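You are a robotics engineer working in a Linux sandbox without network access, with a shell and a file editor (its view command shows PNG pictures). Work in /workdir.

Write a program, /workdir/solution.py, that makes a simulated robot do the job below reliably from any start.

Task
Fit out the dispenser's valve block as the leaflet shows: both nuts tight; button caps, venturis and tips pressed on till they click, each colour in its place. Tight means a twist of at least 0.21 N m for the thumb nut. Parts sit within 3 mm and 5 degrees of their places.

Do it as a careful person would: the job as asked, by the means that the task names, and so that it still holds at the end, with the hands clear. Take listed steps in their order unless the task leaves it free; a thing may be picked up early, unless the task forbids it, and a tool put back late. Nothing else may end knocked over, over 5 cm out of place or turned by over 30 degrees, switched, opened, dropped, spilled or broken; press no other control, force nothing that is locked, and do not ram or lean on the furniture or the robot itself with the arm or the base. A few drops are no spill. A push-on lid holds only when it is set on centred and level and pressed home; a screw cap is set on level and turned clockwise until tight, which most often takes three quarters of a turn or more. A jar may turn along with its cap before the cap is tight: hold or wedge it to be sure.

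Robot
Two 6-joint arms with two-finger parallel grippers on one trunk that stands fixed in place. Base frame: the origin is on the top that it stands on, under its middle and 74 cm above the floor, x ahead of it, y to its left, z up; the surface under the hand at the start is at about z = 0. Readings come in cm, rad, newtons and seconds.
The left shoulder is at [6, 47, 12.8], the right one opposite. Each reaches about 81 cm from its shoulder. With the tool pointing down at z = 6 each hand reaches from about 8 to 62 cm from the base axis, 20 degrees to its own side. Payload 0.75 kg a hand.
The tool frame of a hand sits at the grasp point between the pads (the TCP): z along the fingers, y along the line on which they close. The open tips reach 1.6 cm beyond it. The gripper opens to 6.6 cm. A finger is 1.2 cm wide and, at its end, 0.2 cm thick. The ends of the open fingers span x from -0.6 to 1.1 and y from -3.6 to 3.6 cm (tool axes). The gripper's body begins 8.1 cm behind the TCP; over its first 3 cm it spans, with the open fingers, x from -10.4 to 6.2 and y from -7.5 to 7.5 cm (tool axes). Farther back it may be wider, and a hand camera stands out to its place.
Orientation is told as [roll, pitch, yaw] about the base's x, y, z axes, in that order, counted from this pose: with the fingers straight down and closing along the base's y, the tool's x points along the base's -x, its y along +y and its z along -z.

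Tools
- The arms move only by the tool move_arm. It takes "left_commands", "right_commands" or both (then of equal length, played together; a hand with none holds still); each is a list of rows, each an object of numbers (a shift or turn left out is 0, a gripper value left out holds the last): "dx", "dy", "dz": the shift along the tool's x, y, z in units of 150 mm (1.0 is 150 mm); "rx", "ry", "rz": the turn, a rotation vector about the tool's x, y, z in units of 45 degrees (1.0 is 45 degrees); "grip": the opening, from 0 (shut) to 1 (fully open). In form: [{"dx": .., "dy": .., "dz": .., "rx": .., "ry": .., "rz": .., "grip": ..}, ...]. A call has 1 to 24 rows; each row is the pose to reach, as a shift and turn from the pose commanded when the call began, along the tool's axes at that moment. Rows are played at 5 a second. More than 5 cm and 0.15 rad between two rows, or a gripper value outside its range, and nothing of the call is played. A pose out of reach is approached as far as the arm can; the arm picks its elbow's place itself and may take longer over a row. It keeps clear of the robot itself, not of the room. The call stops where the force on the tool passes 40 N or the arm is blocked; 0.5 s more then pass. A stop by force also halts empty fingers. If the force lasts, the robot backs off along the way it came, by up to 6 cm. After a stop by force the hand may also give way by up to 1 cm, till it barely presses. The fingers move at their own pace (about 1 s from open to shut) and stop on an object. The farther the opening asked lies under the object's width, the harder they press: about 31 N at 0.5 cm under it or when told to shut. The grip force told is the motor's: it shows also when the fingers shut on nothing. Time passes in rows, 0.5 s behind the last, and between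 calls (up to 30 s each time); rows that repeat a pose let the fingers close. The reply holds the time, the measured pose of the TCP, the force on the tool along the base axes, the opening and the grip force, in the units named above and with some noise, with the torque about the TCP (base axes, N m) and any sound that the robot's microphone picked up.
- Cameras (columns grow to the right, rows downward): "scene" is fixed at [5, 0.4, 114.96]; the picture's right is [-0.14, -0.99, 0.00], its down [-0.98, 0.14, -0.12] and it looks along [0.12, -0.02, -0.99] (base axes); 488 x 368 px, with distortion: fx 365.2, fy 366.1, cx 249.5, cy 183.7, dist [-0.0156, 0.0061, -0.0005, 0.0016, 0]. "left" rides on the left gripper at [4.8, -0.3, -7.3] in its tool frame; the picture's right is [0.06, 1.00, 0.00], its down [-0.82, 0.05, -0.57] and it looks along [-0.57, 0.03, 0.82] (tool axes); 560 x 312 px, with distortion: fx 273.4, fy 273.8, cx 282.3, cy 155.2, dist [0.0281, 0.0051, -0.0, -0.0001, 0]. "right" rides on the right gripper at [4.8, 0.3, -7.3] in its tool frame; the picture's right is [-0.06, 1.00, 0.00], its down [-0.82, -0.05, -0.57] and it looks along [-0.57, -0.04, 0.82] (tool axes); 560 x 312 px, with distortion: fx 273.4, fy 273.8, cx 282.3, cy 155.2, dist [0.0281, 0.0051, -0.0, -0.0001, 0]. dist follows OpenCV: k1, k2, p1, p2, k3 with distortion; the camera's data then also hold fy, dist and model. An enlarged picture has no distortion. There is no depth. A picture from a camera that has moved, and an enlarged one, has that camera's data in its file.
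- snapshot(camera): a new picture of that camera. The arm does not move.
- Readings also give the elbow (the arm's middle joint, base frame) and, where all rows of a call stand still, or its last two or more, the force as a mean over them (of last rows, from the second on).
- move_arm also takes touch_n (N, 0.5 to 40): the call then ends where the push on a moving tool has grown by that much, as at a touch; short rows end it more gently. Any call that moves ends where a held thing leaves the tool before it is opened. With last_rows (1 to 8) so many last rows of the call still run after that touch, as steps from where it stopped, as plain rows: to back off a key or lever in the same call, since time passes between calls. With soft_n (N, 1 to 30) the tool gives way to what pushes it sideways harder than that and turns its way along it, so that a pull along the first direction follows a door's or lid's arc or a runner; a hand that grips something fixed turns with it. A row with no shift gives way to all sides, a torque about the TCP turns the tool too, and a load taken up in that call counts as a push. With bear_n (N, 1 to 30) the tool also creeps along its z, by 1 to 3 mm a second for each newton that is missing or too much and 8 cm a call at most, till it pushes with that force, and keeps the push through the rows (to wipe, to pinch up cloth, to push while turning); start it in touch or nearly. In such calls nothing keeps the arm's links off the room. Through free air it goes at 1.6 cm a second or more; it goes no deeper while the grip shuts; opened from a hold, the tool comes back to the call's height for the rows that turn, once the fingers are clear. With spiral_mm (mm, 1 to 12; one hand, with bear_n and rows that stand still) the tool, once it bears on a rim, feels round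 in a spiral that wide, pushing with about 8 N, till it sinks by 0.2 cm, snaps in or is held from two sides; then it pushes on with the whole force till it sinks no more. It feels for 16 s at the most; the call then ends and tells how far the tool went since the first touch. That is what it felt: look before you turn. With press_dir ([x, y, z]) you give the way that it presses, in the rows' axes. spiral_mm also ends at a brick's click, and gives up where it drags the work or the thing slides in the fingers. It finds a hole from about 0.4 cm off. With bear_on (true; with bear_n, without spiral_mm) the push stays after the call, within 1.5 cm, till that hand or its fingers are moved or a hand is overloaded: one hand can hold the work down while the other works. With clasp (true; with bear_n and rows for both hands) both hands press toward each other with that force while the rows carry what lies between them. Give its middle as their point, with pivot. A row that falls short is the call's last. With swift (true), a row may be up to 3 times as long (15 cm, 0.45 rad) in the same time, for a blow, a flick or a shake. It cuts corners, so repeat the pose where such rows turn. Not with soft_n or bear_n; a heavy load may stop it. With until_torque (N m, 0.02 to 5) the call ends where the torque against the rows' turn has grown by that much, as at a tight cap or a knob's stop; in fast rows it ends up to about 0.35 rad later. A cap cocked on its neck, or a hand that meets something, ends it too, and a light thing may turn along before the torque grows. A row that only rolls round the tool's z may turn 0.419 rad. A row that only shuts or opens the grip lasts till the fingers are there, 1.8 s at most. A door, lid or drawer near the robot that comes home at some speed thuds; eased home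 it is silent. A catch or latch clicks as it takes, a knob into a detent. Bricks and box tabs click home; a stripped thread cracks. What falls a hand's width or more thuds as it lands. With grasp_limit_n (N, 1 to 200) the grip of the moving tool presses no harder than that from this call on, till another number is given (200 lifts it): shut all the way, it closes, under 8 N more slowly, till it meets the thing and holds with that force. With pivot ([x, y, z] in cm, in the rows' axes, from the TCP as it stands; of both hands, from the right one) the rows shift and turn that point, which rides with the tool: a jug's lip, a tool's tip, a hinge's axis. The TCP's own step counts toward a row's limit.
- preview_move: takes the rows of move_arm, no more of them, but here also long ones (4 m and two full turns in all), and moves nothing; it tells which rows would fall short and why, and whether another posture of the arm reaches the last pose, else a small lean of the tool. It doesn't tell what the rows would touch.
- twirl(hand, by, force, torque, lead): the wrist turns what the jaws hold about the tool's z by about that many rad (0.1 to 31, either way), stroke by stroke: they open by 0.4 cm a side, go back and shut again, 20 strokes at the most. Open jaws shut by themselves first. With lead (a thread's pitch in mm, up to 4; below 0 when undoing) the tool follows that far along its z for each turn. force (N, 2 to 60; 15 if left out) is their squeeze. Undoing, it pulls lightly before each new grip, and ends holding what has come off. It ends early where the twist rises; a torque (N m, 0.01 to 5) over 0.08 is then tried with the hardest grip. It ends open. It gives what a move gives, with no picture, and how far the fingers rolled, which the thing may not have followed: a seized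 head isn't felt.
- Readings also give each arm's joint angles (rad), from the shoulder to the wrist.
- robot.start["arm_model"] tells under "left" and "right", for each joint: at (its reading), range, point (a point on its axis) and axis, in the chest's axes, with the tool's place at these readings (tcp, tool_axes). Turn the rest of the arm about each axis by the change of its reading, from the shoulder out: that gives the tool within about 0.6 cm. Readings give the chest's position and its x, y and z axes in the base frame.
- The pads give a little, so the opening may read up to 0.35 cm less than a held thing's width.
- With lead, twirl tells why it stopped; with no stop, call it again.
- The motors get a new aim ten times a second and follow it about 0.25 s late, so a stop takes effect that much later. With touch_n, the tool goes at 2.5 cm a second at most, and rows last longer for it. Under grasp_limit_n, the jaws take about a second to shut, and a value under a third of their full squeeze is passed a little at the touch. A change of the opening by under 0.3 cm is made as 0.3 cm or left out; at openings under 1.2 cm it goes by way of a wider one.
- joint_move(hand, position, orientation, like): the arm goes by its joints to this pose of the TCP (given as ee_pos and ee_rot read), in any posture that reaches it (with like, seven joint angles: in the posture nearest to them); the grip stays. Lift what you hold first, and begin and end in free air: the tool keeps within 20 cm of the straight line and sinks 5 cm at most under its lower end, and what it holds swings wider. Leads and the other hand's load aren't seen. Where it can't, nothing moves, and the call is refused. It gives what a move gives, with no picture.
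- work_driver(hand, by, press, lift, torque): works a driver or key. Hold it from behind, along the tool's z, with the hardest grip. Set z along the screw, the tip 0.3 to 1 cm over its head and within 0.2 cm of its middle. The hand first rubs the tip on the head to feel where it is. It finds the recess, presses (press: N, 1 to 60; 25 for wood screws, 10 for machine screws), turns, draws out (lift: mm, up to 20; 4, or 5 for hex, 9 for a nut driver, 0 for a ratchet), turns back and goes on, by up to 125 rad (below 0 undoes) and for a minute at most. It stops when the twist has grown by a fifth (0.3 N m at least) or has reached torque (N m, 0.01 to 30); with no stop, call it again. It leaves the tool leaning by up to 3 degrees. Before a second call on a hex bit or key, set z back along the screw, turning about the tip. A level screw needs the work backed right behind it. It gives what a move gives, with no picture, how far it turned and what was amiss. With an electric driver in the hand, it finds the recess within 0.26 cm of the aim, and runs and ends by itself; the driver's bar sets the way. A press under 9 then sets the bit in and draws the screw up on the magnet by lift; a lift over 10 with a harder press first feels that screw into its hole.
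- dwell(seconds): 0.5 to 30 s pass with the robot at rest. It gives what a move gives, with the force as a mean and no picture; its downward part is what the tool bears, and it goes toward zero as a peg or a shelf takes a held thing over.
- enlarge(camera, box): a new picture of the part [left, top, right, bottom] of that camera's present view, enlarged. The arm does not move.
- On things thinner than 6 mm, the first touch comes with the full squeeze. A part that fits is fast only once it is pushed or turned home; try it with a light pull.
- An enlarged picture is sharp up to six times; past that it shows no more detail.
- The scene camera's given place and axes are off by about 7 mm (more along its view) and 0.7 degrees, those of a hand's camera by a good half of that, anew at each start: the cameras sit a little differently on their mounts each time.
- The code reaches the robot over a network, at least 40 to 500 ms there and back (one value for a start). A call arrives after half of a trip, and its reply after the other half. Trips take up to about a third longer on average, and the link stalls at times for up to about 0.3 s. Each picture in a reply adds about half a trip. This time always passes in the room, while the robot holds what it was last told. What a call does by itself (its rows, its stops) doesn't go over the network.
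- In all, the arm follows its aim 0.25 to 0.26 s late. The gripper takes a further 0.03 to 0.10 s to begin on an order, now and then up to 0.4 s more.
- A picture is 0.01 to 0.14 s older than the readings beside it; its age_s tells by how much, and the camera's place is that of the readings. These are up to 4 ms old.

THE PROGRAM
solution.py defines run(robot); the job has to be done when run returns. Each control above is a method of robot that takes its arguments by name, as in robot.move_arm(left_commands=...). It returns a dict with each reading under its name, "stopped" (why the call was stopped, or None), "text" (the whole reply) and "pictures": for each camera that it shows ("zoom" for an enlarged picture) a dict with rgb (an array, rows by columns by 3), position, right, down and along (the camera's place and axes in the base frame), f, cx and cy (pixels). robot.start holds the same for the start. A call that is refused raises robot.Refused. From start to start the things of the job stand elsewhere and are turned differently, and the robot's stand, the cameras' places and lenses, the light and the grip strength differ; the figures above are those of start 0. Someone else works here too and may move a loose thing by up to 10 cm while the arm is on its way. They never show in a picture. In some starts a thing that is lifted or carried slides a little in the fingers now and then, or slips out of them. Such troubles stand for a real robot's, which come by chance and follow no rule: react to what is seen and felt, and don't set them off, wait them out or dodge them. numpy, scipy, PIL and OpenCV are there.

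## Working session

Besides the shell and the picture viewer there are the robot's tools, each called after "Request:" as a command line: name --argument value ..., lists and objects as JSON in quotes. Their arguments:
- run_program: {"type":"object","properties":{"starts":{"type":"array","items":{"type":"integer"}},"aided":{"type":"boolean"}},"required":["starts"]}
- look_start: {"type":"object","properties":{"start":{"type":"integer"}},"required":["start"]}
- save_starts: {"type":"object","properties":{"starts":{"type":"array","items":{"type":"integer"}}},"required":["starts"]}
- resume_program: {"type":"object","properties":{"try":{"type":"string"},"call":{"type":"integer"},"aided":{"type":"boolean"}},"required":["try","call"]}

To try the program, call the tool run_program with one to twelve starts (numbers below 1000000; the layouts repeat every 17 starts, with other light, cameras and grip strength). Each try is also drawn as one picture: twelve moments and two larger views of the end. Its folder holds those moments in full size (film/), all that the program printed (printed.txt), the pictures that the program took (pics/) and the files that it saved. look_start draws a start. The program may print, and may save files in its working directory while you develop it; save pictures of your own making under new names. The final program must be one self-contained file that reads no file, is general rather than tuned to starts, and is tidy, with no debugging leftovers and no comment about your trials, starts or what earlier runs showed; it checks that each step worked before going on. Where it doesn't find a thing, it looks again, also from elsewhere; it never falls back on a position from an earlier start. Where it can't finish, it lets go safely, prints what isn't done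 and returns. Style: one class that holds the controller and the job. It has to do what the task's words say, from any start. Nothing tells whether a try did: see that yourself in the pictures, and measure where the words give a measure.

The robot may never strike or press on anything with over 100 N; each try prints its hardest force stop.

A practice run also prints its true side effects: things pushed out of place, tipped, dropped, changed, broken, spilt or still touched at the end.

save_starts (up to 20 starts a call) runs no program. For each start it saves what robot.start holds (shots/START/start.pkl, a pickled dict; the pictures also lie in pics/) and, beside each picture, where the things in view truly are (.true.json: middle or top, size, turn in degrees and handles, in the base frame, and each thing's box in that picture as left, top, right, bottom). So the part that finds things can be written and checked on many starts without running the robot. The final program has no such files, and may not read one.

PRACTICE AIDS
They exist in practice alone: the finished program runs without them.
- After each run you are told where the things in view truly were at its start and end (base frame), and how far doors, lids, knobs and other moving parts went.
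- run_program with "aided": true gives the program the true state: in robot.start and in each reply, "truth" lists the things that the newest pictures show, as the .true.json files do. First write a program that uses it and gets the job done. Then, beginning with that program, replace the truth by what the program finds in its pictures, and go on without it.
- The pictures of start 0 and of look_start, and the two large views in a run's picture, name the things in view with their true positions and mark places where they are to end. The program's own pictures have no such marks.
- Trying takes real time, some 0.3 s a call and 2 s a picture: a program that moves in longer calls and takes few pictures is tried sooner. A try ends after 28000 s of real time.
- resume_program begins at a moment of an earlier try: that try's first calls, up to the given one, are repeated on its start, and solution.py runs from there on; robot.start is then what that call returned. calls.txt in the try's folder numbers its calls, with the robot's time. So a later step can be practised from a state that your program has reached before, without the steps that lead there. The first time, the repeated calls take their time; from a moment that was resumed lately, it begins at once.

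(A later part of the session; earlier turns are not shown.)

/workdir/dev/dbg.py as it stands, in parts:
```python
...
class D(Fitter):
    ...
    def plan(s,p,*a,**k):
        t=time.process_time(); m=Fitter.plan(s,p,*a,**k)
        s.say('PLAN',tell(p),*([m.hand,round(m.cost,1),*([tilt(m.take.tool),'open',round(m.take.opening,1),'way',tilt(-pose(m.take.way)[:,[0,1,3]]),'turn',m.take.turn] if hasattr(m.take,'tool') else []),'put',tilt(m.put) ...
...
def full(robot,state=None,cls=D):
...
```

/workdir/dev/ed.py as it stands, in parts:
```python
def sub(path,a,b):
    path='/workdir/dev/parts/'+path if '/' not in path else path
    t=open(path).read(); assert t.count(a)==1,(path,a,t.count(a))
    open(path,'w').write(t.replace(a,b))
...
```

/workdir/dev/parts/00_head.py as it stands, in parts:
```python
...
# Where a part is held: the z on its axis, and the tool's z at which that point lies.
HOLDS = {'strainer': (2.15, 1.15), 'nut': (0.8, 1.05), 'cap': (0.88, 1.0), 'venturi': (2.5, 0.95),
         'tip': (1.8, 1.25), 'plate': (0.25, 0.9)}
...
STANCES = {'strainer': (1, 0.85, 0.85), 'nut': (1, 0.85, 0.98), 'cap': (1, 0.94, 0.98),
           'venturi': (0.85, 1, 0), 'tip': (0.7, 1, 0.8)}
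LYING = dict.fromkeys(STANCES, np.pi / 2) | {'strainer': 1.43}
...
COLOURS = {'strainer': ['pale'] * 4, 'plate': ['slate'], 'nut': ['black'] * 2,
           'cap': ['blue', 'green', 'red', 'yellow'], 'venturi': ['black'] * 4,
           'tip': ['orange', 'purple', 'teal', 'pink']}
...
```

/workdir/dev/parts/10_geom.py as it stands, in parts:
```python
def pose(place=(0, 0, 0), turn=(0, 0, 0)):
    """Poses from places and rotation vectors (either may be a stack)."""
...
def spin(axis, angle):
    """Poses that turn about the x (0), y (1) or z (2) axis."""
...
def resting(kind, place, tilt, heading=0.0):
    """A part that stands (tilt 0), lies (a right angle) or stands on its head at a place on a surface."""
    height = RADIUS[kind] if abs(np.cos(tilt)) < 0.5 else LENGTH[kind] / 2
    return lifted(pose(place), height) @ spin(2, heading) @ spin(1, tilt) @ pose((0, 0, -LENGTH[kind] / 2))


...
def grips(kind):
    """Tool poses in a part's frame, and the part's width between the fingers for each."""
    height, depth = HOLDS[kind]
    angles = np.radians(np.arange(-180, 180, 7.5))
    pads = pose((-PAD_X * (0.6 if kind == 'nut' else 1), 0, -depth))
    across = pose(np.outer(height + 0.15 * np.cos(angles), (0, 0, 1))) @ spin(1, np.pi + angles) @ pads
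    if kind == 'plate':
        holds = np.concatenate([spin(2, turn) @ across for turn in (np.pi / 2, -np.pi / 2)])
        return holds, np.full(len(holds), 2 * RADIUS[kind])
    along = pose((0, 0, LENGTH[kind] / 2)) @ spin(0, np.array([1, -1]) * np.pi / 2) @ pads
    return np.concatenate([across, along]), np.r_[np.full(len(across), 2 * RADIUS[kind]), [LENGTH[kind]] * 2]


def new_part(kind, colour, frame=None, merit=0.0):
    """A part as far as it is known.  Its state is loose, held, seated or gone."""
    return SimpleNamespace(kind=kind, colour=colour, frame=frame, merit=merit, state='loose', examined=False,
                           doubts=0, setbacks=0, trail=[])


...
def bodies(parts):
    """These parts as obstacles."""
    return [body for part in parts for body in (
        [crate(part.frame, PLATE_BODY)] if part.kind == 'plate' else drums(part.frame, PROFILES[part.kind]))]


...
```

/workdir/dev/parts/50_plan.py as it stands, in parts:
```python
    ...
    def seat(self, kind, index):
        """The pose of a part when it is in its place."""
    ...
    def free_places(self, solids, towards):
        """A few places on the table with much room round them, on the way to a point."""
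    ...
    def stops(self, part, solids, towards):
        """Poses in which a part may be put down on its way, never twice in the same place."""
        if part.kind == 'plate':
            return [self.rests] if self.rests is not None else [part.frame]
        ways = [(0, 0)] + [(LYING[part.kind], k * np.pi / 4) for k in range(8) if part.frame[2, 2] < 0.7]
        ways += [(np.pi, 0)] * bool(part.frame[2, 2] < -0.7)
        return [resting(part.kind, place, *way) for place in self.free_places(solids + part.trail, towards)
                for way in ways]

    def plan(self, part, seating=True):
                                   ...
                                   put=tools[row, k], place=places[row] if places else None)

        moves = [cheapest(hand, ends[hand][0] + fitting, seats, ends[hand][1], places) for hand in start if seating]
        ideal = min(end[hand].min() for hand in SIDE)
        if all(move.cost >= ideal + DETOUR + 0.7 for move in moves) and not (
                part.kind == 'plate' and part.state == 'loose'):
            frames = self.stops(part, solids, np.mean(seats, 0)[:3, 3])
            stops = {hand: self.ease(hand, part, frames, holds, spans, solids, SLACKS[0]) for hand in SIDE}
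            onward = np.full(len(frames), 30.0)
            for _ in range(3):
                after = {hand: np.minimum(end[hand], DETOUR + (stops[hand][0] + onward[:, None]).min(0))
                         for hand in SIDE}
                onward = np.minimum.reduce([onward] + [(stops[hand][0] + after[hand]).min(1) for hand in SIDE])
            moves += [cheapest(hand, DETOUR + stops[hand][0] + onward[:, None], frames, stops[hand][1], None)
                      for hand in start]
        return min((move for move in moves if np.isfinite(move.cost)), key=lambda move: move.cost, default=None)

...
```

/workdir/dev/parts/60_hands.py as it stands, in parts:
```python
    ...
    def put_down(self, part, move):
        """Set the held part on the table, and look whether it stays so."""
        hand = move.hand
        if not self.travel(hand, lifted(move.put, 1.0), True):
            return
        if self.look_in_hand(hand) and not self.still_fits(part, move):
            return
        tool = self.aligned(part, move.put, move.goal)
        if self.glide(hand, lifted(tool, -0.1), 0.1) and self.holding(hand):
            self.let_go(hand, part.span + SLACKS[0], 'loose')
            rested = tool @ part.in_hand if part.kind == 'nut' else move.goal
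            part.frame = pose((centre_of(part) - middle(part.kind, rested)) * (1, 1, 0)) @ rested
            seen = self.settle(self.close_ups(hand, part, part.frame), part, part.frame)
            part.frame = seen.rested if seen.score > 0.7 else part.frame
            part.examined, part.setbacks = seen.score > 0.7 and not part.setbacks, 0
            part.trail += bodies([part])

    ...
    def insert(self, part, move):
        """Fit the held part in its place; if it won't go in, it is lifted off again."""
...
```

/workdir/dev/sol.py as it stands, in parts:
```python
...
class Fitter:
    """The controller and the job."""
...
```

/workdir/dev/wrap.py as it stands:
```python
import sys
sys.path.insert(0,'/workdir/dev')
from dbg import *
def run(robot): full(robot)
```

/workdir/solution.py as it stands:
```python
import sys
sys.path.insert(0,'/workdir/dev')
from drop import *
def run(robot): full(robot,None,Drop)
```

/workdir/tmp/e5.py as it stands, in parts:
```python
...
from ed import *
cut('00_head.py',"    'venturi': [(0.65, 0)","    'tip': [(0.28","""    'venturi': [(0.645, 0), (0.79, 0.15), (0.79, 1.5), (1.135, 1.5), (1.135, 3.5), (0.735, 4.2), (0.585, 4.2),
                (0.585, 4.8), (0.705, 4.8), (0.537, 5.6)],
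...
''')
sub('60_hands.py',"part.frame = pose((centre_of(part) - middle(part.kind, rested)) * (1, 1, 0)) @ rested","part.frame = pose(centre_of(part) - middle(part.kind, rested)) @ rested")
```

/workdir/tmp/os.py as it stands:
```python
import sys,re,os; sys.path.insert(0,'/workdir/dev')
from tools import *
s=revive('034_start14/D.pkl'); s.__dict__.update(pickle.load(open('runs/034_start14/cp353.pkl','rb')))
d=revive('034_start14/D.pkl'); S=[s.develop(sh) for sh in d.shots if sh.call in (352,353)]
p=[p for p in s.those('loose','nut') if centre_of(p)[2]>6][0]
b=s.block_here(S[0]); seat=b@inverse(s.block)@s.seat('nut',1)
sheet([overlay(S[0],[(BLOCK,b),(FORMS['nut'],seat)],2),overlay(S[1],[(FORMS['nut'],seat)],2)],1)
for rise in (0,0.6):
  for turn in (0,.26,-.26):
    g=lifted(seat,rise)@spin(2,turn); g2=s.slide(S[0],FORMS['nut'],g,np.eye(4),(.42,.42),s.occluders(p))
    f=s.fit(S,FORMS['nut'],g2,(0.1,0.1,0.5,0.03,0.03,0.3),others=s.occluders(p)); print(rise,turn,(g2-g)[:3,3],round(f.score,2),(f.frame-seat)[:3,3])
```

```bash
cd /workdir; for n in 33 34 35 36 37 38 39 40 41 42; do echo "== $n"; grep -E "DROPPED|SEARCH found|LOOK end|STEP END.*False|PLAN.*NONE|Traceback" runs/036_start$n/log.txt | cut -c1-170 | awk '{k=$3 $4 $5; if(k==p){c++} else {print; c=0}; p=k}'; done
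```

```text
== 33
[131 279] DROPPED strainer pale [ 1.73  9.04 11.02]
[158 339] SEARCH found [('strainer/pale[32.1 11.   5.1]L123:0.70', array([1.03, 7.49, 1.09]))] 23s
[158 339] LOOK end True
[221 464] DROPPED strainer pale [0.19 1.58 9.83]
[248 524] SEARCH found [('strainer/pale[31.1  4.8  5.4]^:0.70', array([-0.04,  1.31,  1.4 ]))] 22s
[248 524] LOOK end True
[252 553] PLAN strainer/pale[32.1 11.1  5.1]L123:0.75 NONE 0.3s
[284 606] LOOK end True
[343 725] PLAN strainer/pale[32.1 11.1  5.1]L123:0.75 NONE 0.3s
[361 774] SEARCH found [] 20s
[361 774] PLAN strainer/pale[32.1 11.1  5.1]L123:0.75 NONE 0.3s
[471 1003] SEARCH found [] 20s
[471 1003] PLAN strainer/pale[32.1 11.1  5.1]L123:0.75 NONE 0.3s
[596 1240] STEP END strainer False
[1021 2054] DROPPED venturi black [-6.16  5.21  9.83]
[1051 2120] SEARCH found [('venturi/black[28.2 10.   5.2]L39:0.70', array([-2.92,  6.54,  1.19]))] 40s
[1051 2120] LOOK end True
[1140 2306] PLAN venturi/black[28.2 10.   5.2]L39:0.75 NONE 0.4s
[1143 2311] PLAN strainer/pale[32.1 11.1  5.1]L123:0.75 NONE 0.5s
[1198 2428] PLAN venturi/black[28.2 10.   5.2]L39:0.75 NONE 0.4s
[1198 2428] PLAN strainer/pale[32.1 11.1  5.1]L123:0.75 NONE 0.4s
[1216 2475] SEARCH found [] 38s
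[1216 2475] PLAN venturi/black[28.2 10.   5.2]L39:0.75 NONE 0.4s
[1216 2475] PLAN strainer/pale[32.1 11.1  5.1]L123:0.75 NONE 0.5s
[1309 2665] PLAN venturi/black[28.2 10.   5.2]L39:0.75 NONE 0.4s
[1309 2665] PLAN strainer/pale[32.1 11.1  5.1]L123:0.75 NONE 0.4s
[1326 2711] SEARCH found [] 38s
[1326 2711] PLAN venturi/black[28.2 10.   5.2]L39:0.75 NONE 0.3s
[1326 2711] PLAN strainer/pale[32.1 11.1  5.1]L123:0.75 NONE 0.4s
[1447 2954] PLAN venturi/black[28.2 10.   5.2]L39:0.75 NONE 0.4s
[1447 2954] PLAN strainer/pale[32.1 11.1  5.1]L123:0.75 NONE 0.5s
[1447 2954] STEP END venturi False
== 34
[133 290] DROPPED strainer pale [-4.56  3.48 10.7 ]
[158 343] SEARCH found [] 24s
[215 481] LOOK end False
[254 551] DROPPED strainer pale [-5.04 10.16 10.63]
[281 609] SEARCH found [] 21s
[338 741] LOOK end False
[485 1037] SEARCH found [] 21s
[705 1472] STEP END strainer False
[728 1541] LOOK end True
[766 1619] DROPPED nut black [  1.74 -13.88   9.48]
[790 1667] SEARCH found [('nut/black[ 34.8 -17.7   8.4]v:0.70', array([  3.27, -10.95,   4.46]))] 57s
[790 1667] LOOK end True
[1323 2686] DROPPED venturi black [ 1.81  0.66 10.  ]
[1351 2741] SEARCH found [('venturi/black[33.  -5.8 10.4]^:0.70', array([1.34, 0.87, 6.47]))] 38s
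[1351 2741] LOOK end True
[1519 3038] DROPPED tip teal [-4.41  2.93  9.66]
[1526 3053] LOOK end True
== 35
[159 312] LOOK end True
[435 884] DROPPED cap blue [-5.9  -5.21  9.36]
[461 937] SEARCH found [] 20s
[515 1069] LOOK end False
[563 1158] DROPPED cap red [-0.8  -4.01  8.79]
[589 1212] SEARCH found [] 21s
[641 1347] LOOK end False
[793 1654] SEARCH found [] 20s
[1014 2095] STEP END cap False
[1138 2338] DROPPED venturi black [-3.15 10.58 10.37]
[1165 2395] SEARCH found [('venturi/black[29.9  9.5  8.7]L14:0.70', array([-0.47,  5.68,  4.83]))] 41s
[1165 2395] LOOK end True
[1233 2552] DROPPED venturi black [-0.37 -1.16 11.17]
[1263 2618] SEARCH found [] 39s
[1317 2760] LOOK end False
[1472 3063] SEARCH found [] 40s
[1690 3507] STEP END venturi False
[1773 3658] DROPPED tip pink [ -0.31 -11.96  10.15]
[1802 3720] SEARCH found [('tip/pink[30.3 -8.2  9. ]^:0.70', array([ -0.14, -12.  ,   5.22]))] 19s
[1802 3720] LOOK end True
== 36
[130 273] DROPPED strainer pale [-6.31  1.11 10.98]
[157 330] SEARCH found [('strainer/pale[24.2  4.8  5.4]^:0.70', array([-6.64,  1.35,  1.42]))] 24s
[157 330] LOOK end True
[403 785] DROPPED nut black [-4.59 -3.19  7.97]
[427 836] SEARCH found [] 54s
[473 961] LOOK end False
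[545 1122] SEARCH found [] 56s
[764 1547] STEP END nut False
[898 1773] DROPPED cap blue [  1.23 -12.55   9.44]
[928 1829] SEARCH found [('cap/blue[33.8 -8.3  8.9]L-84:0.70', array([  2.89, -11.76,   4.96]))] 21s
[928 1829] LOOK end True
[1492 2781] DROPPED tip orange [-5.39  2.46  9.72]
[1519 2836] SEARCH found [('tip/orange[26.8  4.2  4.7]L-40:0.70', array([-4.09,  0.71,  0.77]))] 20s
[1519 2836] LOOK end True
[1564 2927] PLAN tip/orange[26.8  4.2  4.7]L-39:0.75 NONE 0.5s
[1630 3066] SEARCH found [] 18s
[1630 3066] PLAN tip/orange[26.8  4.2  4.7]L-39:0.75 NONE 0.4s
[1736 3272] SEARCH found [] 18s
[1736 3272] PLAN tip/orange[26.8  4.2  4.7]L-39:0.75 NONE 0.4s
[1847 3464] STEP END tip False
== 37
[177 365] DROPPED strainer pale [-4.27  8.68  9.67]
[200 418] SEARCH found [] 23s
[255 547] LOOK end False
[390 791] LOOK end True
[642 1309] DROPPED cap red [ 1.61 -7.93  9.95]
[668 1362] SEARCH found [('cap/red[ 33.1 -13.    8.4]^:0.70', array([ 1.84, -6.91,  4.55]))] 19s
[668 1362] LOOK end True
[848 1708] DROPPED venturi black [ 1.06 15.39  9.4 ]
[929 1853] SEARCH found [('venturi/black[30.4 -5.6 10.3]^:0.70', array([-0.76,  0.49,  6.48]))] 40s
[929 1853] LOOK end True
== 38
[178 338] DROPPED strainer pale [-1.84 -0.34  9.47]
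[209 400] SEARCH found [('strainer/pale[28.7 -7.   5.4]^:0.70', array([-1.65, -0.49,  1.4 ]))] 23s
[209 400] LOOK end True
[251 489] DROPPED strainer pale [-5.46 -8.27 10.67]
[277 537] SEARCH found [('strainer/pale[ 24.7 -14.8   5.4]^:0.70', array([-5.62, -8.28,  1.41]))] 21s
[277 537] LOOK end True
[535 1034] DROPPED cap blue [  0.14 -10.62   9.18]
[541 1043] LOOK end True
[585 1107] DROPPED cap red [ -0.94 -10.34  10.07]
[610 1157] SEARCH found [('cap/red[ 26.5 -18.9   5.3]L-111:0.70', array([ -3.82, -12.36,   1.32]))] 22s
[610 1157] LOOK end True
[918 1666] DROPPED venturi black [ -3.14 -14.85   9.98]
[926 1677] LOOK end True
== 39
[150 302] DROPPED strainer pale [ 0.24 -2.3  10.16]
[177 357] SEARCH found [('strainer/pale[28.4  4.   5.3]v:0.70', array([-2.65,  0.3 ,  1.44]))] 24s
[177 357] LOOK end True
[786 1201] PLAN strainer/pale[50.1 -6.   1.4]v:0.75 NONE 0.5s
[791 1212] LOOK end True
[877 1391] PLAN strainer/pale[50.1 -6.   1.4]v:0.75 NONE 0.3s
[887 1419] LOOK end True
[962 1557] SEARCH found [] 20s
[1015 1681] LOOK end False
[1163 1983] LOOK end True
[1343 2299] DROPPED cap blue [ 1.75 -0.67  8.99]
[1369 2348] SEARCH found [('cap/blue[33.   4.1  8.4]^:0.70', array([1.98, 0.35, 4.48]))] 21s
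[1369 2348] LOOK end True
[1570 2688] DROPPED venturi black [-0.54 -6.4  11.24]
[1597 2743] SEARCH found [('venturi/black[31.2 -2.3 10.4]^:0.70', array([ 0.14, -6.  ,  6.5 ]))] 38s
[1597 2743] LOOK end True
[1810 3116] DROPPED tip orange [ 0.31  3.12 10.65]
[1839 3173] SEARCH found [] 19s
[1895 3303] LOOK end False
[2037 3560] SEARCH found [] 17s
[2261 3973] STEP END tip False
== 40
[198 340] DROPPED strainer pale [-1.26  5.67 11.13]
[229 405] SEARCH found [('strainer/pale[24.1  3.5  5.3]^:0.70', array([-1.84,  5.02,  1.4 ]))] 24s
[229 405] LOOK end True
[308 558] DROPPED nut black [  0.04 -10.26   9.28]
[339 618] SEARCH found [('nut/black[ 25.6 -15.2   8.4]v:0.70', array([ -0.29, -13.68,   4.45]))] 53s
[339 618] LOOK end True
[627 1184] SEARCH found [('nut/black[ 22.3 -15.8   4.7]^:0.70', array([ -3.52, -14.26,   0.79]))] 55s
[627 1184] LOOK end True
[913 1680] DROPPED venturi black [ -4.32 -14.93   9.54]
[913 1680] LOOK end True
[1097 1995] SEARCH found [] 42s
[1302 2392] STEP END venturi False
== 41
[153 276] LOOK end True
[196 345] DROPPED strainer pale [-5.26  0.66 10.87]
[228 412] SEARCH found [('strainer/pale[25.8  4.   5.4]^:0.70', array([-4.64,  0.49,  1.41]))] 23s
[228 412] LOOK end True
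[580 1048] DROPPED cap green [-0.48 -0.64  8.64]
[606 1096] SEARCH found [('cap/green[29.9  3.5  8.5]^:0.70', array([-0.58, -0.09,  4.53]))] 21s
[606 1096] LOOK end True
[1116 1890] DROPPED tip teal [ 1.67 -5.65 11.05]
[1127 1911] LOOK end True
== 42
[135 304] DROPPED strainer pale [-1.21  1.02  8.84]
[168 380] SEARCH found [('strainer/pale[19.6 -5.2  5.5]^:0.70', array([-1.78,  1.19,  1.41]))] 26s
[168 380] LOOK end True
[224 506] DROPPED strainer pale [-4.55  2.48 10.06]
[255 578] SEARCH found [] 23s
[310 710] LOOK end False
[372 842] SEARCH found [] 22s
[426 974] LOOK end False
[459 1052] DROPPED strainer pale [ 1.37 -8.33  9.4 ]
[489 1120] SEARCH found [] 22s
[546 1252] LOOK end False
[620 1431] SEARCH found [] 22s
[825 1854] STEP END strainer False
[1060 2378] DROPPED cap red [-0.38 -2.12  9.3 ]
[1094 2451] SEARCH found [('cap/red[22.3 -6.1  9.1]L-144:0.70', array([0.96, 0.3 , 5.02]))] 22s
[1094 2451] LOOK end True
[1153 2581] DROPPED cap red [-4.36 -8.91  8.07]
[1163 2597] LOOK end True
[1596 3358] DROPPED tip teal [ 1.53 -5.63  9.63]
[1612 3390] LOOK end True
[1707 3566] DROPPED tip orange [-2.32 14.38 10.32]
[1738 3637] SEARCH found [('tip/orange[13.6  8.8  5.6]v:0.70', array([-7.71, 15.2 ,  1.57]))] 18s
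[1738 3637] LOOK end True
```

```bash
cd /workdir && python dev/brief.py '036_start39' | cut -c1-190 | head -90
```

```text
== 036_start39
111  surveyed 2 True 22
150 strainer/pale DROPPED strainer pale [ 0.24 -2.3 10.16]
150 strainer/pale LOOK FOR strainer/pale[55.6 30.1 1.4]^:0.83 [31.27 1.45 14.06] 4
150  SURVEY () {'place': array([31.27, 1.45, 14.06]), 'radius': 15}
159 strainer/pale SEARCH BLOCK strainer
177 strainer/pale SEARCH found [('strainer/pale[28.4 4. 5.3]v:0.70', array([-2.65, 0.3 , 1.44]))] 24s
177 strainer/pale LOOK end True
786  PLAN strainer/pale[50.1 -6. 1.4]v:0.75 NONE 0.5s
791  revise - ['strainer/pale[25. 23.8 1.4]^:0.70'] + ['nut/black[33.5 25.5 1.3]L90:0.50']
791  identify False strainer/pale[25. 23.8 1.4]^:0.70 [0. 0. 0.] [0.17]
791 strainer/pale LOOK FOR strainer/pale[25. 23.8 1.4]^:0.70 [24.98 23.82 1.35] 4
791 strainer/pale LOOK end True
791  SHIFT cap/yellow[50.8 -0.9 0.9]^:0.88
796  revise - ['strainer/pale[50.1 -6. 1.4]v:0.75'] + ['venturi/black[48.4 -4.9 1.1]L-105:0.70', 'strainer/pale[50.5 6.2 1.3]^:0.65', 'strainer/pale[40.9 -2.6 1.3]^:0.58']
796  identify False venturi/black[48.4 -4.9 1.1]L-105:0.70 [0. 0. 0.] [0.48, 0.4]
796  identify False strainer/pale[50.5 6.2 1.3]^:0.65 [0. 0. 0.] [0.34, 0.2]
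817  identify False strainer/pale[40.9 -2.6 1.3]^:0.58 [0. 0. 0.] [0.64, 0.5, 0.4]
820  identify False strainer/pale[40.9 -2.6 1.3]^:0.58 [0. 0. 0.] [0.37, 0.3]
820  SURVEY (32, 0.1) {}
873  revise - ['tip/teal[ 46.2 -35.1 2.6]L-90:0.65', 'nut/black[32.6 25.6 3.2]L90:0.50'] + ['tip/teal[ 45.9 -34.4 2.6]L-105:0.67', 'venturi/black[45.1 27.4 2.9]L105:0.62', 'st
877  revise - ['strainer/pale[50.6 -5.3 1.1]L-135:0.48'] + []
877  identify False venturi/black[48.4 -4.9 1.1]L-105:0.70 [0. 0. 0.] [0.64, 0.5, 0.4]
877  PLAN strainer/pale[50.1 -6. 1.4]v:0.75 NONE 0.3s
877  SHIFT venturi/black[48.4 -4.9 1.1]L-105:0.70
880  identify False venturi/black[48.4 -4.9 1.1]L-105:0.70 [0. 0. 0.] [0.59, 0.5, 0.4]
884  identify False venturi/black[48.4 -4.9 1.1]L-105:0.70 [0. 0. 0.] [0.47, 0.4, 0.3]
887  identify False venturi/black[48.4 -4.9 1.1]L-105:0.70 [0. 0. 0.] [0.47, 0.4, 0.3]
887  identify False strainer/pale[40.9 -4.3 1.3]^:0.67 [0. 0. 0.] [0.34, 0.2]
887  identify False strainer/pale[49.9 2.8 1.3]^:0.66 [0. 0. 0.] [0.55, 0.5, 0.4]
887 venturi/black LOOK FOR venturi/black[48.4 -4.9 1.1]L-105:0.70 [48.37 -4.91 1.13] 4
887 venturi/black LOOK end True
930 strainer/pale TEXT move_arm stopped in row 10 (right hand): the held thing left the tool; the commanded pose is now the measured one stopped in row 10 (right hand): the held thing left
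930 strainer/pale NOTE travel failed right [13.98 -5.99 2.89] [13.86 -5.6 8.03]
930 strainer/pale put held False [0.9] [ 1.89 -9.88 0. ]
930 strainer/pale LOOK FOR strainer/pale[ 15.9 -15.9 1.4]v:0.75 [13.86 -5.6 8.03] 4
930 strainer/pale LOOK end True
937  revise - ['strainer/pale[50. 5. 1.3]^:0.66'] + []
937  identify False strainer/pale[50. 5. 1.3]^:0.66 [0. 0. 0.] [0.2, 0.0]
937 strainer/pale LOOK FOR strainer/pale[50. 5. 1.3]^:0.66 [50.04 4.96 1.35] 4
937  SURVEY () {'place': array([50.04, 4.96, 1.35]), 'radius': 15}
944 strainer/pale SEARCH BLOCK strainer
962 strainer/pale SEARCH found [] 20s
1015 strainer/pale LOOK end False
1033 strainer/pale in hand [0.4, 0.38, 0.43, 0.37, 0.52, 0.36, 0.56, 0.35, 0.46, 0.38] [0. 0. 0.] [ 0. -0. 0.] w 2.36
1163 nut/black LOOK FOR nut/black[ 37.3 -25.6 2.6]^:0.79 [ 37.26 -25.52 2.55] 2
1163 nut/black LOOK end True
1343 cap/blue DROPPED cap blue [ 1.75 -0.67 8.99]
1343 cap/blue LOOK FOR cap/blue[ 49.9 -23.2 0.9]^:0.90 [32.77 3.09 12.88] 1
1343  SURVEY () {'place': array([32.77, 3.09, 12.88]), 'radius': 15}
1352 cap/blue SEARCH BLOCK cap
1369 cap/blue SEARCH found [('cap/blue[33. 4.1 8.4]^:0.70', array([1.98, 0.35, 4.48]))] 21s
1369 cap/blue LOOK end True
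1519  revise - ['venturi/black[41.4 21.9 2.9]L-105:0.66'] + []
1570 venturi/black DROPPED venturi black [-0.54 -6.4 11.24]
1570 venturi/black LOOK FOR venturi/black[ 44.2 -10.1 1.1]L-45:0.77 [30.52 -2.66 15.13] 4
1570  SURVEY () {'place': array([30.52, -2.66, 15.13]), 'radius': 15}
1580 venturi/black SEARCH BLOCK venturi
1597 venturi/black SEARCH found [('venturi/black[31.2 -2.3 10.4]^:0.70', array([ 0.14, -6. , 6.5 ]))] 38s
1597 venturi/black LOOK end True
1601  revise - ['venturi/black[45.1 26.3 2.9]L105:0.62'] + []
1810 tip/orange DROPPED tip orange [ 0.31 3.12 10.65]
1810 tip/orange LOOK FOR tip/orange[13.9 4.2 1.5]^:0.82 [31.3 6.87 14.55] 1
1810  SURVEY () {'place': array([31.3 , 6.87, 14.55]), 'radius': 15}
1821 tip/orange SEARCH BLOCK tip
1839 tip/orange SEARCH found [] 19s
1895 tip/orange LOOK end False
1958  SURVEY (32, 0.1) {}
2020 tip/teal SEARCH BLOCK tip
2037 tip/teal SEARCH found [] 17s
2037  SURVEY (24, 0.4) {}
2128 tip/teal SEARCH BLOCK tip
2145 tip/teal SEARCH found [] 19s
2145  SURVEY (19, 0.15) {}
2261 tip/teal STEP END tip False
2262  END real 2185 done 18 {'take': 75, 'put': 53, 'exam': 33, 'stir': 3}
```

```bash
cd /workdir && cat tmp/lg.sh; tmp/lg.sh 036_start39 177 800 'block|nudge|push|in hand|revise|identify' 170 | head -100
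```

```text
#!/bin/bash
awk -F'[][ ]' -v a=$2 -v b=$3 '$2>=a && $2<=b' /workdir/runs/$1/log.txt | sed 's/  */ /g' | grep -vE "${4:-XXXX}" | cut -c1-${5:-170}
[177 357] SEARCH found [('strainer/pale[28.4 4. 5.3]v:0.70', array([-2.65, 0.3 , 1.44]))] 24s
[177 357] LOOK end True
[177 357] EXAMINE strainer/pale[45.6 50.6 1.4]^:0.83
[181 388] PLAN strainer/pale[45.6 50.6 1.4]^:0.83 left 0.1 0 open 3.6 way 0 turn 0 put 0 [33.67 7.07 3.98] [0. 0. 1.] 1 0.1s
[187 398] take held [0.95] [0. 0.01 0. ] w 2.17 33.4 [0.2, 0.4, -1.0]
[197 413] enter True 0.15
[200 417] let go [0.1, -0.6, 3.1] [33.7 7.03 4.12] [-0.14 0.01 57. ]
[202 417] on seat 0.94 179 0.13
[202 417] EXAMINE strainer/pale[19.9 29. 1.3]^:0.75
[205 422] PLAN strainer/pale[20. 28.9 1.3]^:0.75 left 0.1 0 open 3.6 way 0 turn 0 put 0 [33.72 0.47 3.98] [0. 0. 1.] 2 0.1s
[211 432] take held [0.92] [-0.05 -0.01 0. ] w 2.17 33.5 [-0.4, 0.1, -1.7]
[220 449] STIR 0.24-> [-0.06 0.04 -0.5 ] [0.0, 0.4, -2.1]
[223 454] enter True 0.12
[226 458] let go [1.5, -2.8, 9.0] [33.74 0.39 4.13] [ 0.03 0.14 57. ]
[228 458] on seat 0.96 178 0.09
[228 458] EXAMINE strainer/pale[28.4 4. 5.3]v:0.70
[231 461] PLAN strainer/pale[28.4 4. 5.3]v:0.75 right 31.7 7 open 3.6 way 0 turn 0 put 8 [ 22. -28. 2.7] [ 0. 0. -1.] None 0.4s
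[238 478] take held [0.87] [-0.08 0.02 0. ] w 2.17 32.7 [0.9, 2.0, -0.6]
[245 490] let go [-0.4, -1.0, 3.3] [ 22.09 -27.92 2.81] [ 0.32 0.23 -57. ]
[247 490] put loose True [0.89] [ 0.16 0.09 -0. ]
[247 490] PLAN strainer/pale[ 22.2 -27.9 1.3]v:0.75 right 31.6 8 open 3.6 way 0 turn 0 put 8 [ 14. -26. 2.7] [ 0. 0. -1.] None 0.3s
[254 500] take held [0.9] [-0. -0. 0.] w 2.13 33.1 [0.1, -0.3, -1.0]
[261 509] let go [0.0, 0.1, 3.9] [ 14.04 -25.92 2.7 ] [ 0.04 0.05 -57. ]
[263 509] put loose True [0.9] [0.03 0.07 0. ]
[263 509] PLAN strainer/pale[ 14. -25.9 1.4]v:0.75 right 31.7 15 open 3.6 way 0 turn 0 put 15 [ 16. -16. 2.7] [ 0. 0. -1.] None 0.3s
[270 519] take held [0.87] [ 0.02 0.02 -0. ] w 2.17 33.3 [-0.4, 1.3, -1.5]
[277 529] let go [1.9, 2.1, 1.6] [ 16.01 -15.87 2.7 ] [ 0.08 0.21 -57. ]
[279 529] put loose True [0.9] [-0.04 0.14 0. ]
[279 529] PLAN strainer/pale[ 16. -15.9 1.4]v:0.75 right 32.0 15 open 3.6 way 0 turn 0 put 15 [14. -6. 2.7] [ 0. 0. -1.] None 0.4s
[285 537] take held [0.89] [ 0.02 -0.02 0. ] w 2.17 32.9 [-0.6, -0.9, -2.4]
[292 546] let go [1.2, 1.7, -0.3] [13.96 -6.03 2.68] [ -0.07 0.12 -57. ]
[294 546] put loose True [0.89] [-0.06 -0.04 0. ]
[294 546] PLAN strainer/pale[13.9 -6. 1.4]v:0.75 right 32.0 15 open 3.6 way 0 turn 0 put 15 [ 18. -34. 2.7] [ 0. 0. -1.] None 0.4s
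[300 554] take held [0.87] [0.02 0.01 0. ] w 2.17 32.7 [-0.2, -1.6, -0.6]
[307 565] let go [-1.5, -1.9, 12.3] [ 17.99 -34.01 2.76] [ -0.11 0.09 -57. ]
[309 565] put loose True [0.88] [-0.03 0.03 -0. ]
[309 565] PLAN strainer/pale[ 18. -34. 1.3]v:0.75 right 31.6 8 open 3.6 way 0 turn 0 put 8 [ 52. -30. 2.7] [ 0. 0. -1.] None 0.5s
[315 574] take held [0.88] [ 0. -0.01 0. ] w 2.17 33.1 [0.5, 0.7, -2.6]
[322 586] let go [1.3, -0.5, 2.4] [ 52.16 -29.97 2.8 ] [ 0.27 0.19 -57. ]
[324 586] put loose True [0.89] [0.24 0.01 0. ]
[324 586] PLAN strainer/pale[ 52.2 -30. 1.4]v:0.75 right 31.6 0 open 3.6 way 0 turn 0 put 0 [ 20. -22. 2.7] [ 0. 0. -1.] None 0.4s
[330 595] take held [0.87] [-0.1 0.01 0. ] w 2.17 33.4 [0.9, -0.3, -0.4]
[337 606] let go [0.9, 1.4, 2.0] [ 19.98 -22. 2.71] [ -0.09 0.16 -57. ]
[339 606] put loose True [0.92] [-0.06 0.01 0. ]
[339 606] PLAN strainer/pale[ 19.9 -22. 1.4]v:0.75 right 31.7 8 open 3.6 way 0 turn 0 put 8 [ 18. -10. 2.7] [ 0. 0. -1.] None 0.4s
[345 614] take held [0.92] [ 0.03 -0.01 -0. ] w 2.13 33.3 [-0.5, 1.1, -1.6]
[352 624] let go [1.8, 1.7, 0.8] [18.11 -9.89 2.71] [ 0.06 0.06 -57. ]
[354 624] put loose True [0.91] [0.1 0.1 0. ]
[354 624] PLAN strainer/pale[18.1 -9.9 1.4]v:0.75 right 31.8 15 open 3.6 way 0 turn 0 put 15 [ 12. -20. 2.7] [ 0. 0. -1.] None 0.3s
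[360 633] take held [0.87] [0.02 0.03 0. ] w 2.17 33.0 [0.4, 1.3, -0.8]
[367 642] let go [0.6, -0.2, 4.2] [ 11.95 -19.93 2.67] [ -0.01 -0.09 -57. ]
[369 642] put loose True [0.88] [-0.06 0.08 -0. ]
[369 642] PLAN strainer/pale[ 11.9 -19.9 1.3]v:0.75 right 32.0 22 open 3.6 way 0 turn 0 put 23 [ 12. -12. 2.7] [ 0. 0. -1.] None 0.3s
[375 651] take held [0.95] [-0.03 -0.05 0. ] w 2.17 33.2 [0.2, 1.9, -1.5]
[382 660] let go [-0.2, -1.7, 0.3] [ 11.93 -12.08 2.65] [ -0.14 0.16 -57. ]
[384 660] put loose True [0.93] [-0.09 -0.08 -0. ]
[384 660] PLAN strainer/pale[ 11.9 -12.1 1.3]v:0.75 right 32.0 23 open 3.6 way 0 turn 0 put 23 [ 12. -32. 2.7] [ 0. 0. -1.] None 0.3s
[391 670] take held [0.95] [ 0.03 -0. 0. ] w 2.17 33.2 [0.2, 1.5, -2.6]
[398 681] let go [0.4, 1.0, 8.2] [ 11.99 -31.92 2.69] [ -0.1 0.1 -57. ]
[400 681] put loose True [0.91] [0. 0.1 0. ]
[400 681] PLAN strainer/pale[ 12. -31.9 1.4]v:0.75 right 31.7 15 open 3.6 way 0 turn 0 put 15 [ 52. -36. 2.7] [ 0. 0. -1.] None 0.4s
[406 690] take held [0.87] [ 0.02 0. -0. ] w 2.17 33.6 [0.3, 0.9, -2.0]
[413 701] let go [0.8, -1.2, 5.6] [ 52.14 -36.2 2.81] [ 0.3 -0.11 -57. ]
[415 701] put loose True [0.9] [ 0.17 -0.21 -0. ]
[415 701] PLAN strainer/pale[ 52.2 -36.2 1.3]v:0.75 right 31.5 0 open 3.6 way 0 turn 0 put 0 [ 50. -18. 2.7] [ 0. 0. -1.] None 0.4s
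[428 720] take held [0.9] [-0.05 0.01 -0. ] w 2.17 33.6 [0.8, 1.1, -1.3]
[435 731] let go [-2.5, 0.0, 0.6] [ 49.94 -17.9 2.81] [ -0.06 -0. -57. ]
[437 731] put loose True [0.94] [-0.06 0.11 0. ]
[437 731] PLAN strainer/pale[ 49.9 -17.9 1.4]v:0.75 right 31.6 0 open 3.6 way 0 turn 0 put 0 [ 24. -16. 2.7] [ 0. 0. -1.] None 0.4s
[443 739] take held [0.93] [-0.02 0.02 0. ] w 2.17 33.6 [1.5, 2.0, -0.6]
[450 752] let go [-1.1, -1.0, 0.7] [ 23.93 -15.9 2.75] [ -0.29 0.14 -57. ]
[452 752] put loose True [0.77] [-0.03 0.16 0. ]
[452 752] PLAN strainer/pale[ 24. -15.8 1.4]v:0.75 right 31.5 0 open 3.6 way 0 turn 0 put 0 [ 48. -28. 2.7] [ 0. 0. -1.] None 0.4s
[458 760] take held [0.88] [-0.05 -0.05 -0. ] w 2.17 33.7 [-0.4, 0.3, -0.7]
[465 771] let go [0.0, 0.2, 5.6] [ 48.1 -27.97 2.8 ] [ 0.24 0.15 -57. ]
[467 771] put loose True [0.89] [ 0.12 0.05 -0. ]
[467 771] PLAN strainer/pale[ 48.1 -28. 1.3]v:0.75 right 31.5 0 open 3.6 way 0 turn 0 put 0 [ 46. -16. 2.7] [ 0. 0. -1.] None 0.4s
[473 779] take held [0.86] [-0. -0.02 -0. ] w 2.17 33.6 [-0.2, -0.7, -1.1]
[480 788] let go [-2.2, -1.7, 0.0] [ 45.9 -15.97 2.79] [ 0.07 0.04 -57. ]
[482 788] put loose True [0.88] [-0.07 0.1 0. ]
[482 788] PLAN strainer/pale[ 45.9 -15.9 1.4]v:0.75 right 31.6 0 open 3.6 way 0 turn 0 put 0 [ 26. -26. 2.7] [ 0. 0. -1.] None 0.4s
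[488 796] take held [0.88] [ 0.01 -0.02 0. ] w 2.17 32.5 [-1.5, -0.3, -0.9]
[495 807] let go [0.7, 1.5, 7.0] [ 25.95 -25.83 2.77] [ 0.04 0.1 -57. ]
[497 807] put loose True [0.88] [-0.06 0.2 -0. ]
[497 807] PLAN strainer/pale[ 25.9 -25.8 1.3]v:0.75 right 31.5 0 open 3.6 way 0 turn 0 put 0 [ 34. -16. 2.7] [ 0. 0. -1.] None 0.4s
[503 815] take held [0.9] [-0.01 -0.02 0. ] w 2.17 32.7 [-0.4, -1.0, -1.3]
[510 825] let go [-0.9, 1.2, 4.1] [ 33.98 -15.85 2.75] [ -0.02 0.04 -57. ]
[512 825] put loose True [0.89] [-0.06 0.16 0. ]
[512 825] PLAN strainer/pale[ 33.9 -15.8 1.4]v:0.75 right 31.7 7 open 3.6 way 0 turn 0 put 8 [ 20. -14. 2.7] [ 0. 0. -1.] None 0.4s
[518 834] take held [0.91] [0.02 0.01 0. ] w 2.17 33.4 [-1.2, -1.0, -2.1]
[525 846] let go [-0.4, -0.6, 4.0] [ 19.97 -13.96 2.71] [ 0.08 0.26 -57. ]
[527 846] put loose True [0.89] [-0.1 -0.01 0. ]
[527 846] PLAN strainer/pale[ 19.9 -14. 1.4]v:0.75 right 32.9 22 open 3.6 way 0 turn 0 put 23 [14. 4. 2.7] [ 0. 0. -1.] None 0.5s
[534 864] take held [0.93] [0.1 0.05 0. ] w 2.17 32.6 [0.1, 0.1, -2.6]
[541 875] let go [0.1, 1.2, -0.5] [13.99 3.99 2.76] [ -0.15 0.26 -57. ]
[543 875] put loose True [0.93] [-0.05 -0.01 0. ]
[543 875] PLAN strainer/pale[14. 4. 1.4]v:0.75 left 32.1 15 open 3.6 way 0 turn 0 put 15 [22. 32. 2.7] [ 0. 0. -1.] None 0.5s
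[551 892] take held [0.93] [-0. 0.03 0. ] w 2.09 33.4 [-1.3, 1.5, -0.9]
[558 903] let go [0.3, -0.5, 1.9] [22.05 31.92 2.69] [ 0.1 -0.32 -57. ]
[560 903] put loose True [0.89] [ 0.04 -0.1 0. ]
```

```bash
cd /workdir && cat > tmp/e2.py <<'EOF'
import sys; sys.path.insert(0,'dev')
from ed import *
sub('00_head.py',"'strainer': (2.15, 1.15)","'strainer': (2.0, 1.15)")
sub('10_geom.py',"""    across = pose(np.outer(height + 0.15 * np.cos(angles), (0, 0, 1))) @ spin(1, np.pi + angles) @ pads
""","""    heights = height + (0.3 if kind == 'strainer' else 0.15) * np.cos(angles)
    across = pose(np.outer(heights, (0, 0, 1))) @ spin(1, np.pi + angles) @ pads
""")
sub('50_plan.py',"self.free_places(solids + part.trail, towards)","self.free_places(solids + bodies(part.trail), towards)")
sub('50_plan.py',"onward = np.full(len(frames), 30.0)","onward = np.full(len(frames), 30.0 if part.state == 'held' or len(part.trail) < 3 else np.inf)")
sub('60_hands.py',"part.trail += bodies([part])","part.trail.append(new_part(part.kind, part.colour, part.frame))")
EOF
python tmp/e2.py && python dev/build.py && cat tmp/p8.py; cat > tmp/st.py <<'EOF'
# plan every stance of every kind at some places
import sys; sys.path.insert(0,'/workdir/dev')
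from dbg import *
import os; os.chdir('/tmp')
cp=sys.argv[1]
s=D(SimpleNamespace(start={}),'/workdir/runs/'+cp)
for p in s.parts: p.trail=[]
s.parts=[p for p in s.parts if p.state!='loose']
s.done=set(); s.parts=[new_part('plate','slate',s.seat('plate',0))]; 
for kind in STANCES:
    s.parts[0].state='gone' if kind=='strainer' else 'seated'
    for tilt,odds in zip((0,LYING[kind],np.pi),STANCES[kind]):
        if not odds: continue
        out=[]
        for place in ((15,20,0),(15,-20,0),(48,-20,0),(12,0,0),(50,50,0)):
            p=new_part(kind,COLOURS[kind][0],resting(kind,place,tilt,0.7),0.9)
            m=Fitter.plan(s,p); out.append(m and round(m.cost,1))
        print(kind,round(tilt,2),out)
EOF
python tmp/st.py 036_start39/$(ls runs/036_start39 | grep cp | sort -V | head -1)
```

```text
import sys,io; sys.path.insert(0,'/workdir/dev')
from dbg import *
import os; os.chdir('/workdir/tmp')
def state(p):
    s=D(SimpleNamespace(start={}),'/workdir/runs/'+p); s.out=sys.stdout; return s
if __name__=='__main__':
  for p in sys.argv[1:]:
    s=state(p); print('=====',p,twist(s.block))
    for part in s.those('loose'):
        m=s.plan(part)
        if m:
            h=m.hand; s.reply[h+'_width']=6.6
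            t=time.process_time(); r=s.route(h,backward(h,pose(HOVER*m.take.way)@m.take.tool),m.take.opening)
            v=s.viewpoint(part)
            print('      route',r and len(r),'view',v[0],round(time.process_time()-t,1))
strainer 0 [np.float64(0.2), np.float64(0.3), np.float64(0.1), np.float64(0.9), np.float64(0.1)]
strainer 1.43 [np.float64(1.7), np.float64(2.9), np.float64(3.0), np.float64(2.4), np.float64(1.6)]
strainer 3.14 [np.float64(4.7), np.float64(6.0), np.float64(6.0), np.float64(4.9), np.float64(4.6)]
nut 0 [np.float64(0.4), np.float64(0.5), np.float64(0.1), np.float64(2.5), np.float64(0.1)]
nut 1.57 [np.float64(4.5), np.float64(4.9), np.float64(4.6), np.float64(4.1), np.float64(3.2)]
nut 3.14 [np.float64(6.2), np.float64(5.9), np.float64(6.0), np.float64(6.6), np.float64(5.9)]
cap 0 [np.float64(0.2), np.float64(0.9), np.float64(0.8), np.float64(0.9), np.float64(0.1)]
cap 1.57 [np.float64(3.5), np.float64(6.2), np.float64(6.6), np.float64(3.4), np.float64(3.0)]
cap 3.14 [np.float64(5.4), np.float64(8.7), np.float64(8.7), np.float64(5.8), np.float64(5.4)]
venturi 0 [np.float64(0.2), np.float64(0.3), np.float64(0.1), np.float64(0.9), np.float64(0.1)]
venturi 1.57 [np.float64(3.0), np.float64(3.5), np.float64(4.2), np.float64(3.1), np.float64(3.0)]
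tip 0 [np.float64(0.2), np.float64(0.7), np.float64(0.7), np.float64(0.9), np.float64(0.1)]
tip 1.57 [np.float64(3.0), np.float64(4.5), np.float64(7.0), np.float64(3.2), np.float64(3.1)]
tip 3.14 [np.float64(6.0), np.float64(8.6), np.float64(8.6), np.float64(6.0), np.float64(5.9)]
```

```bash
cd /workdir && cp dev/wrap.py solution.py
```

```text
(no output)
```

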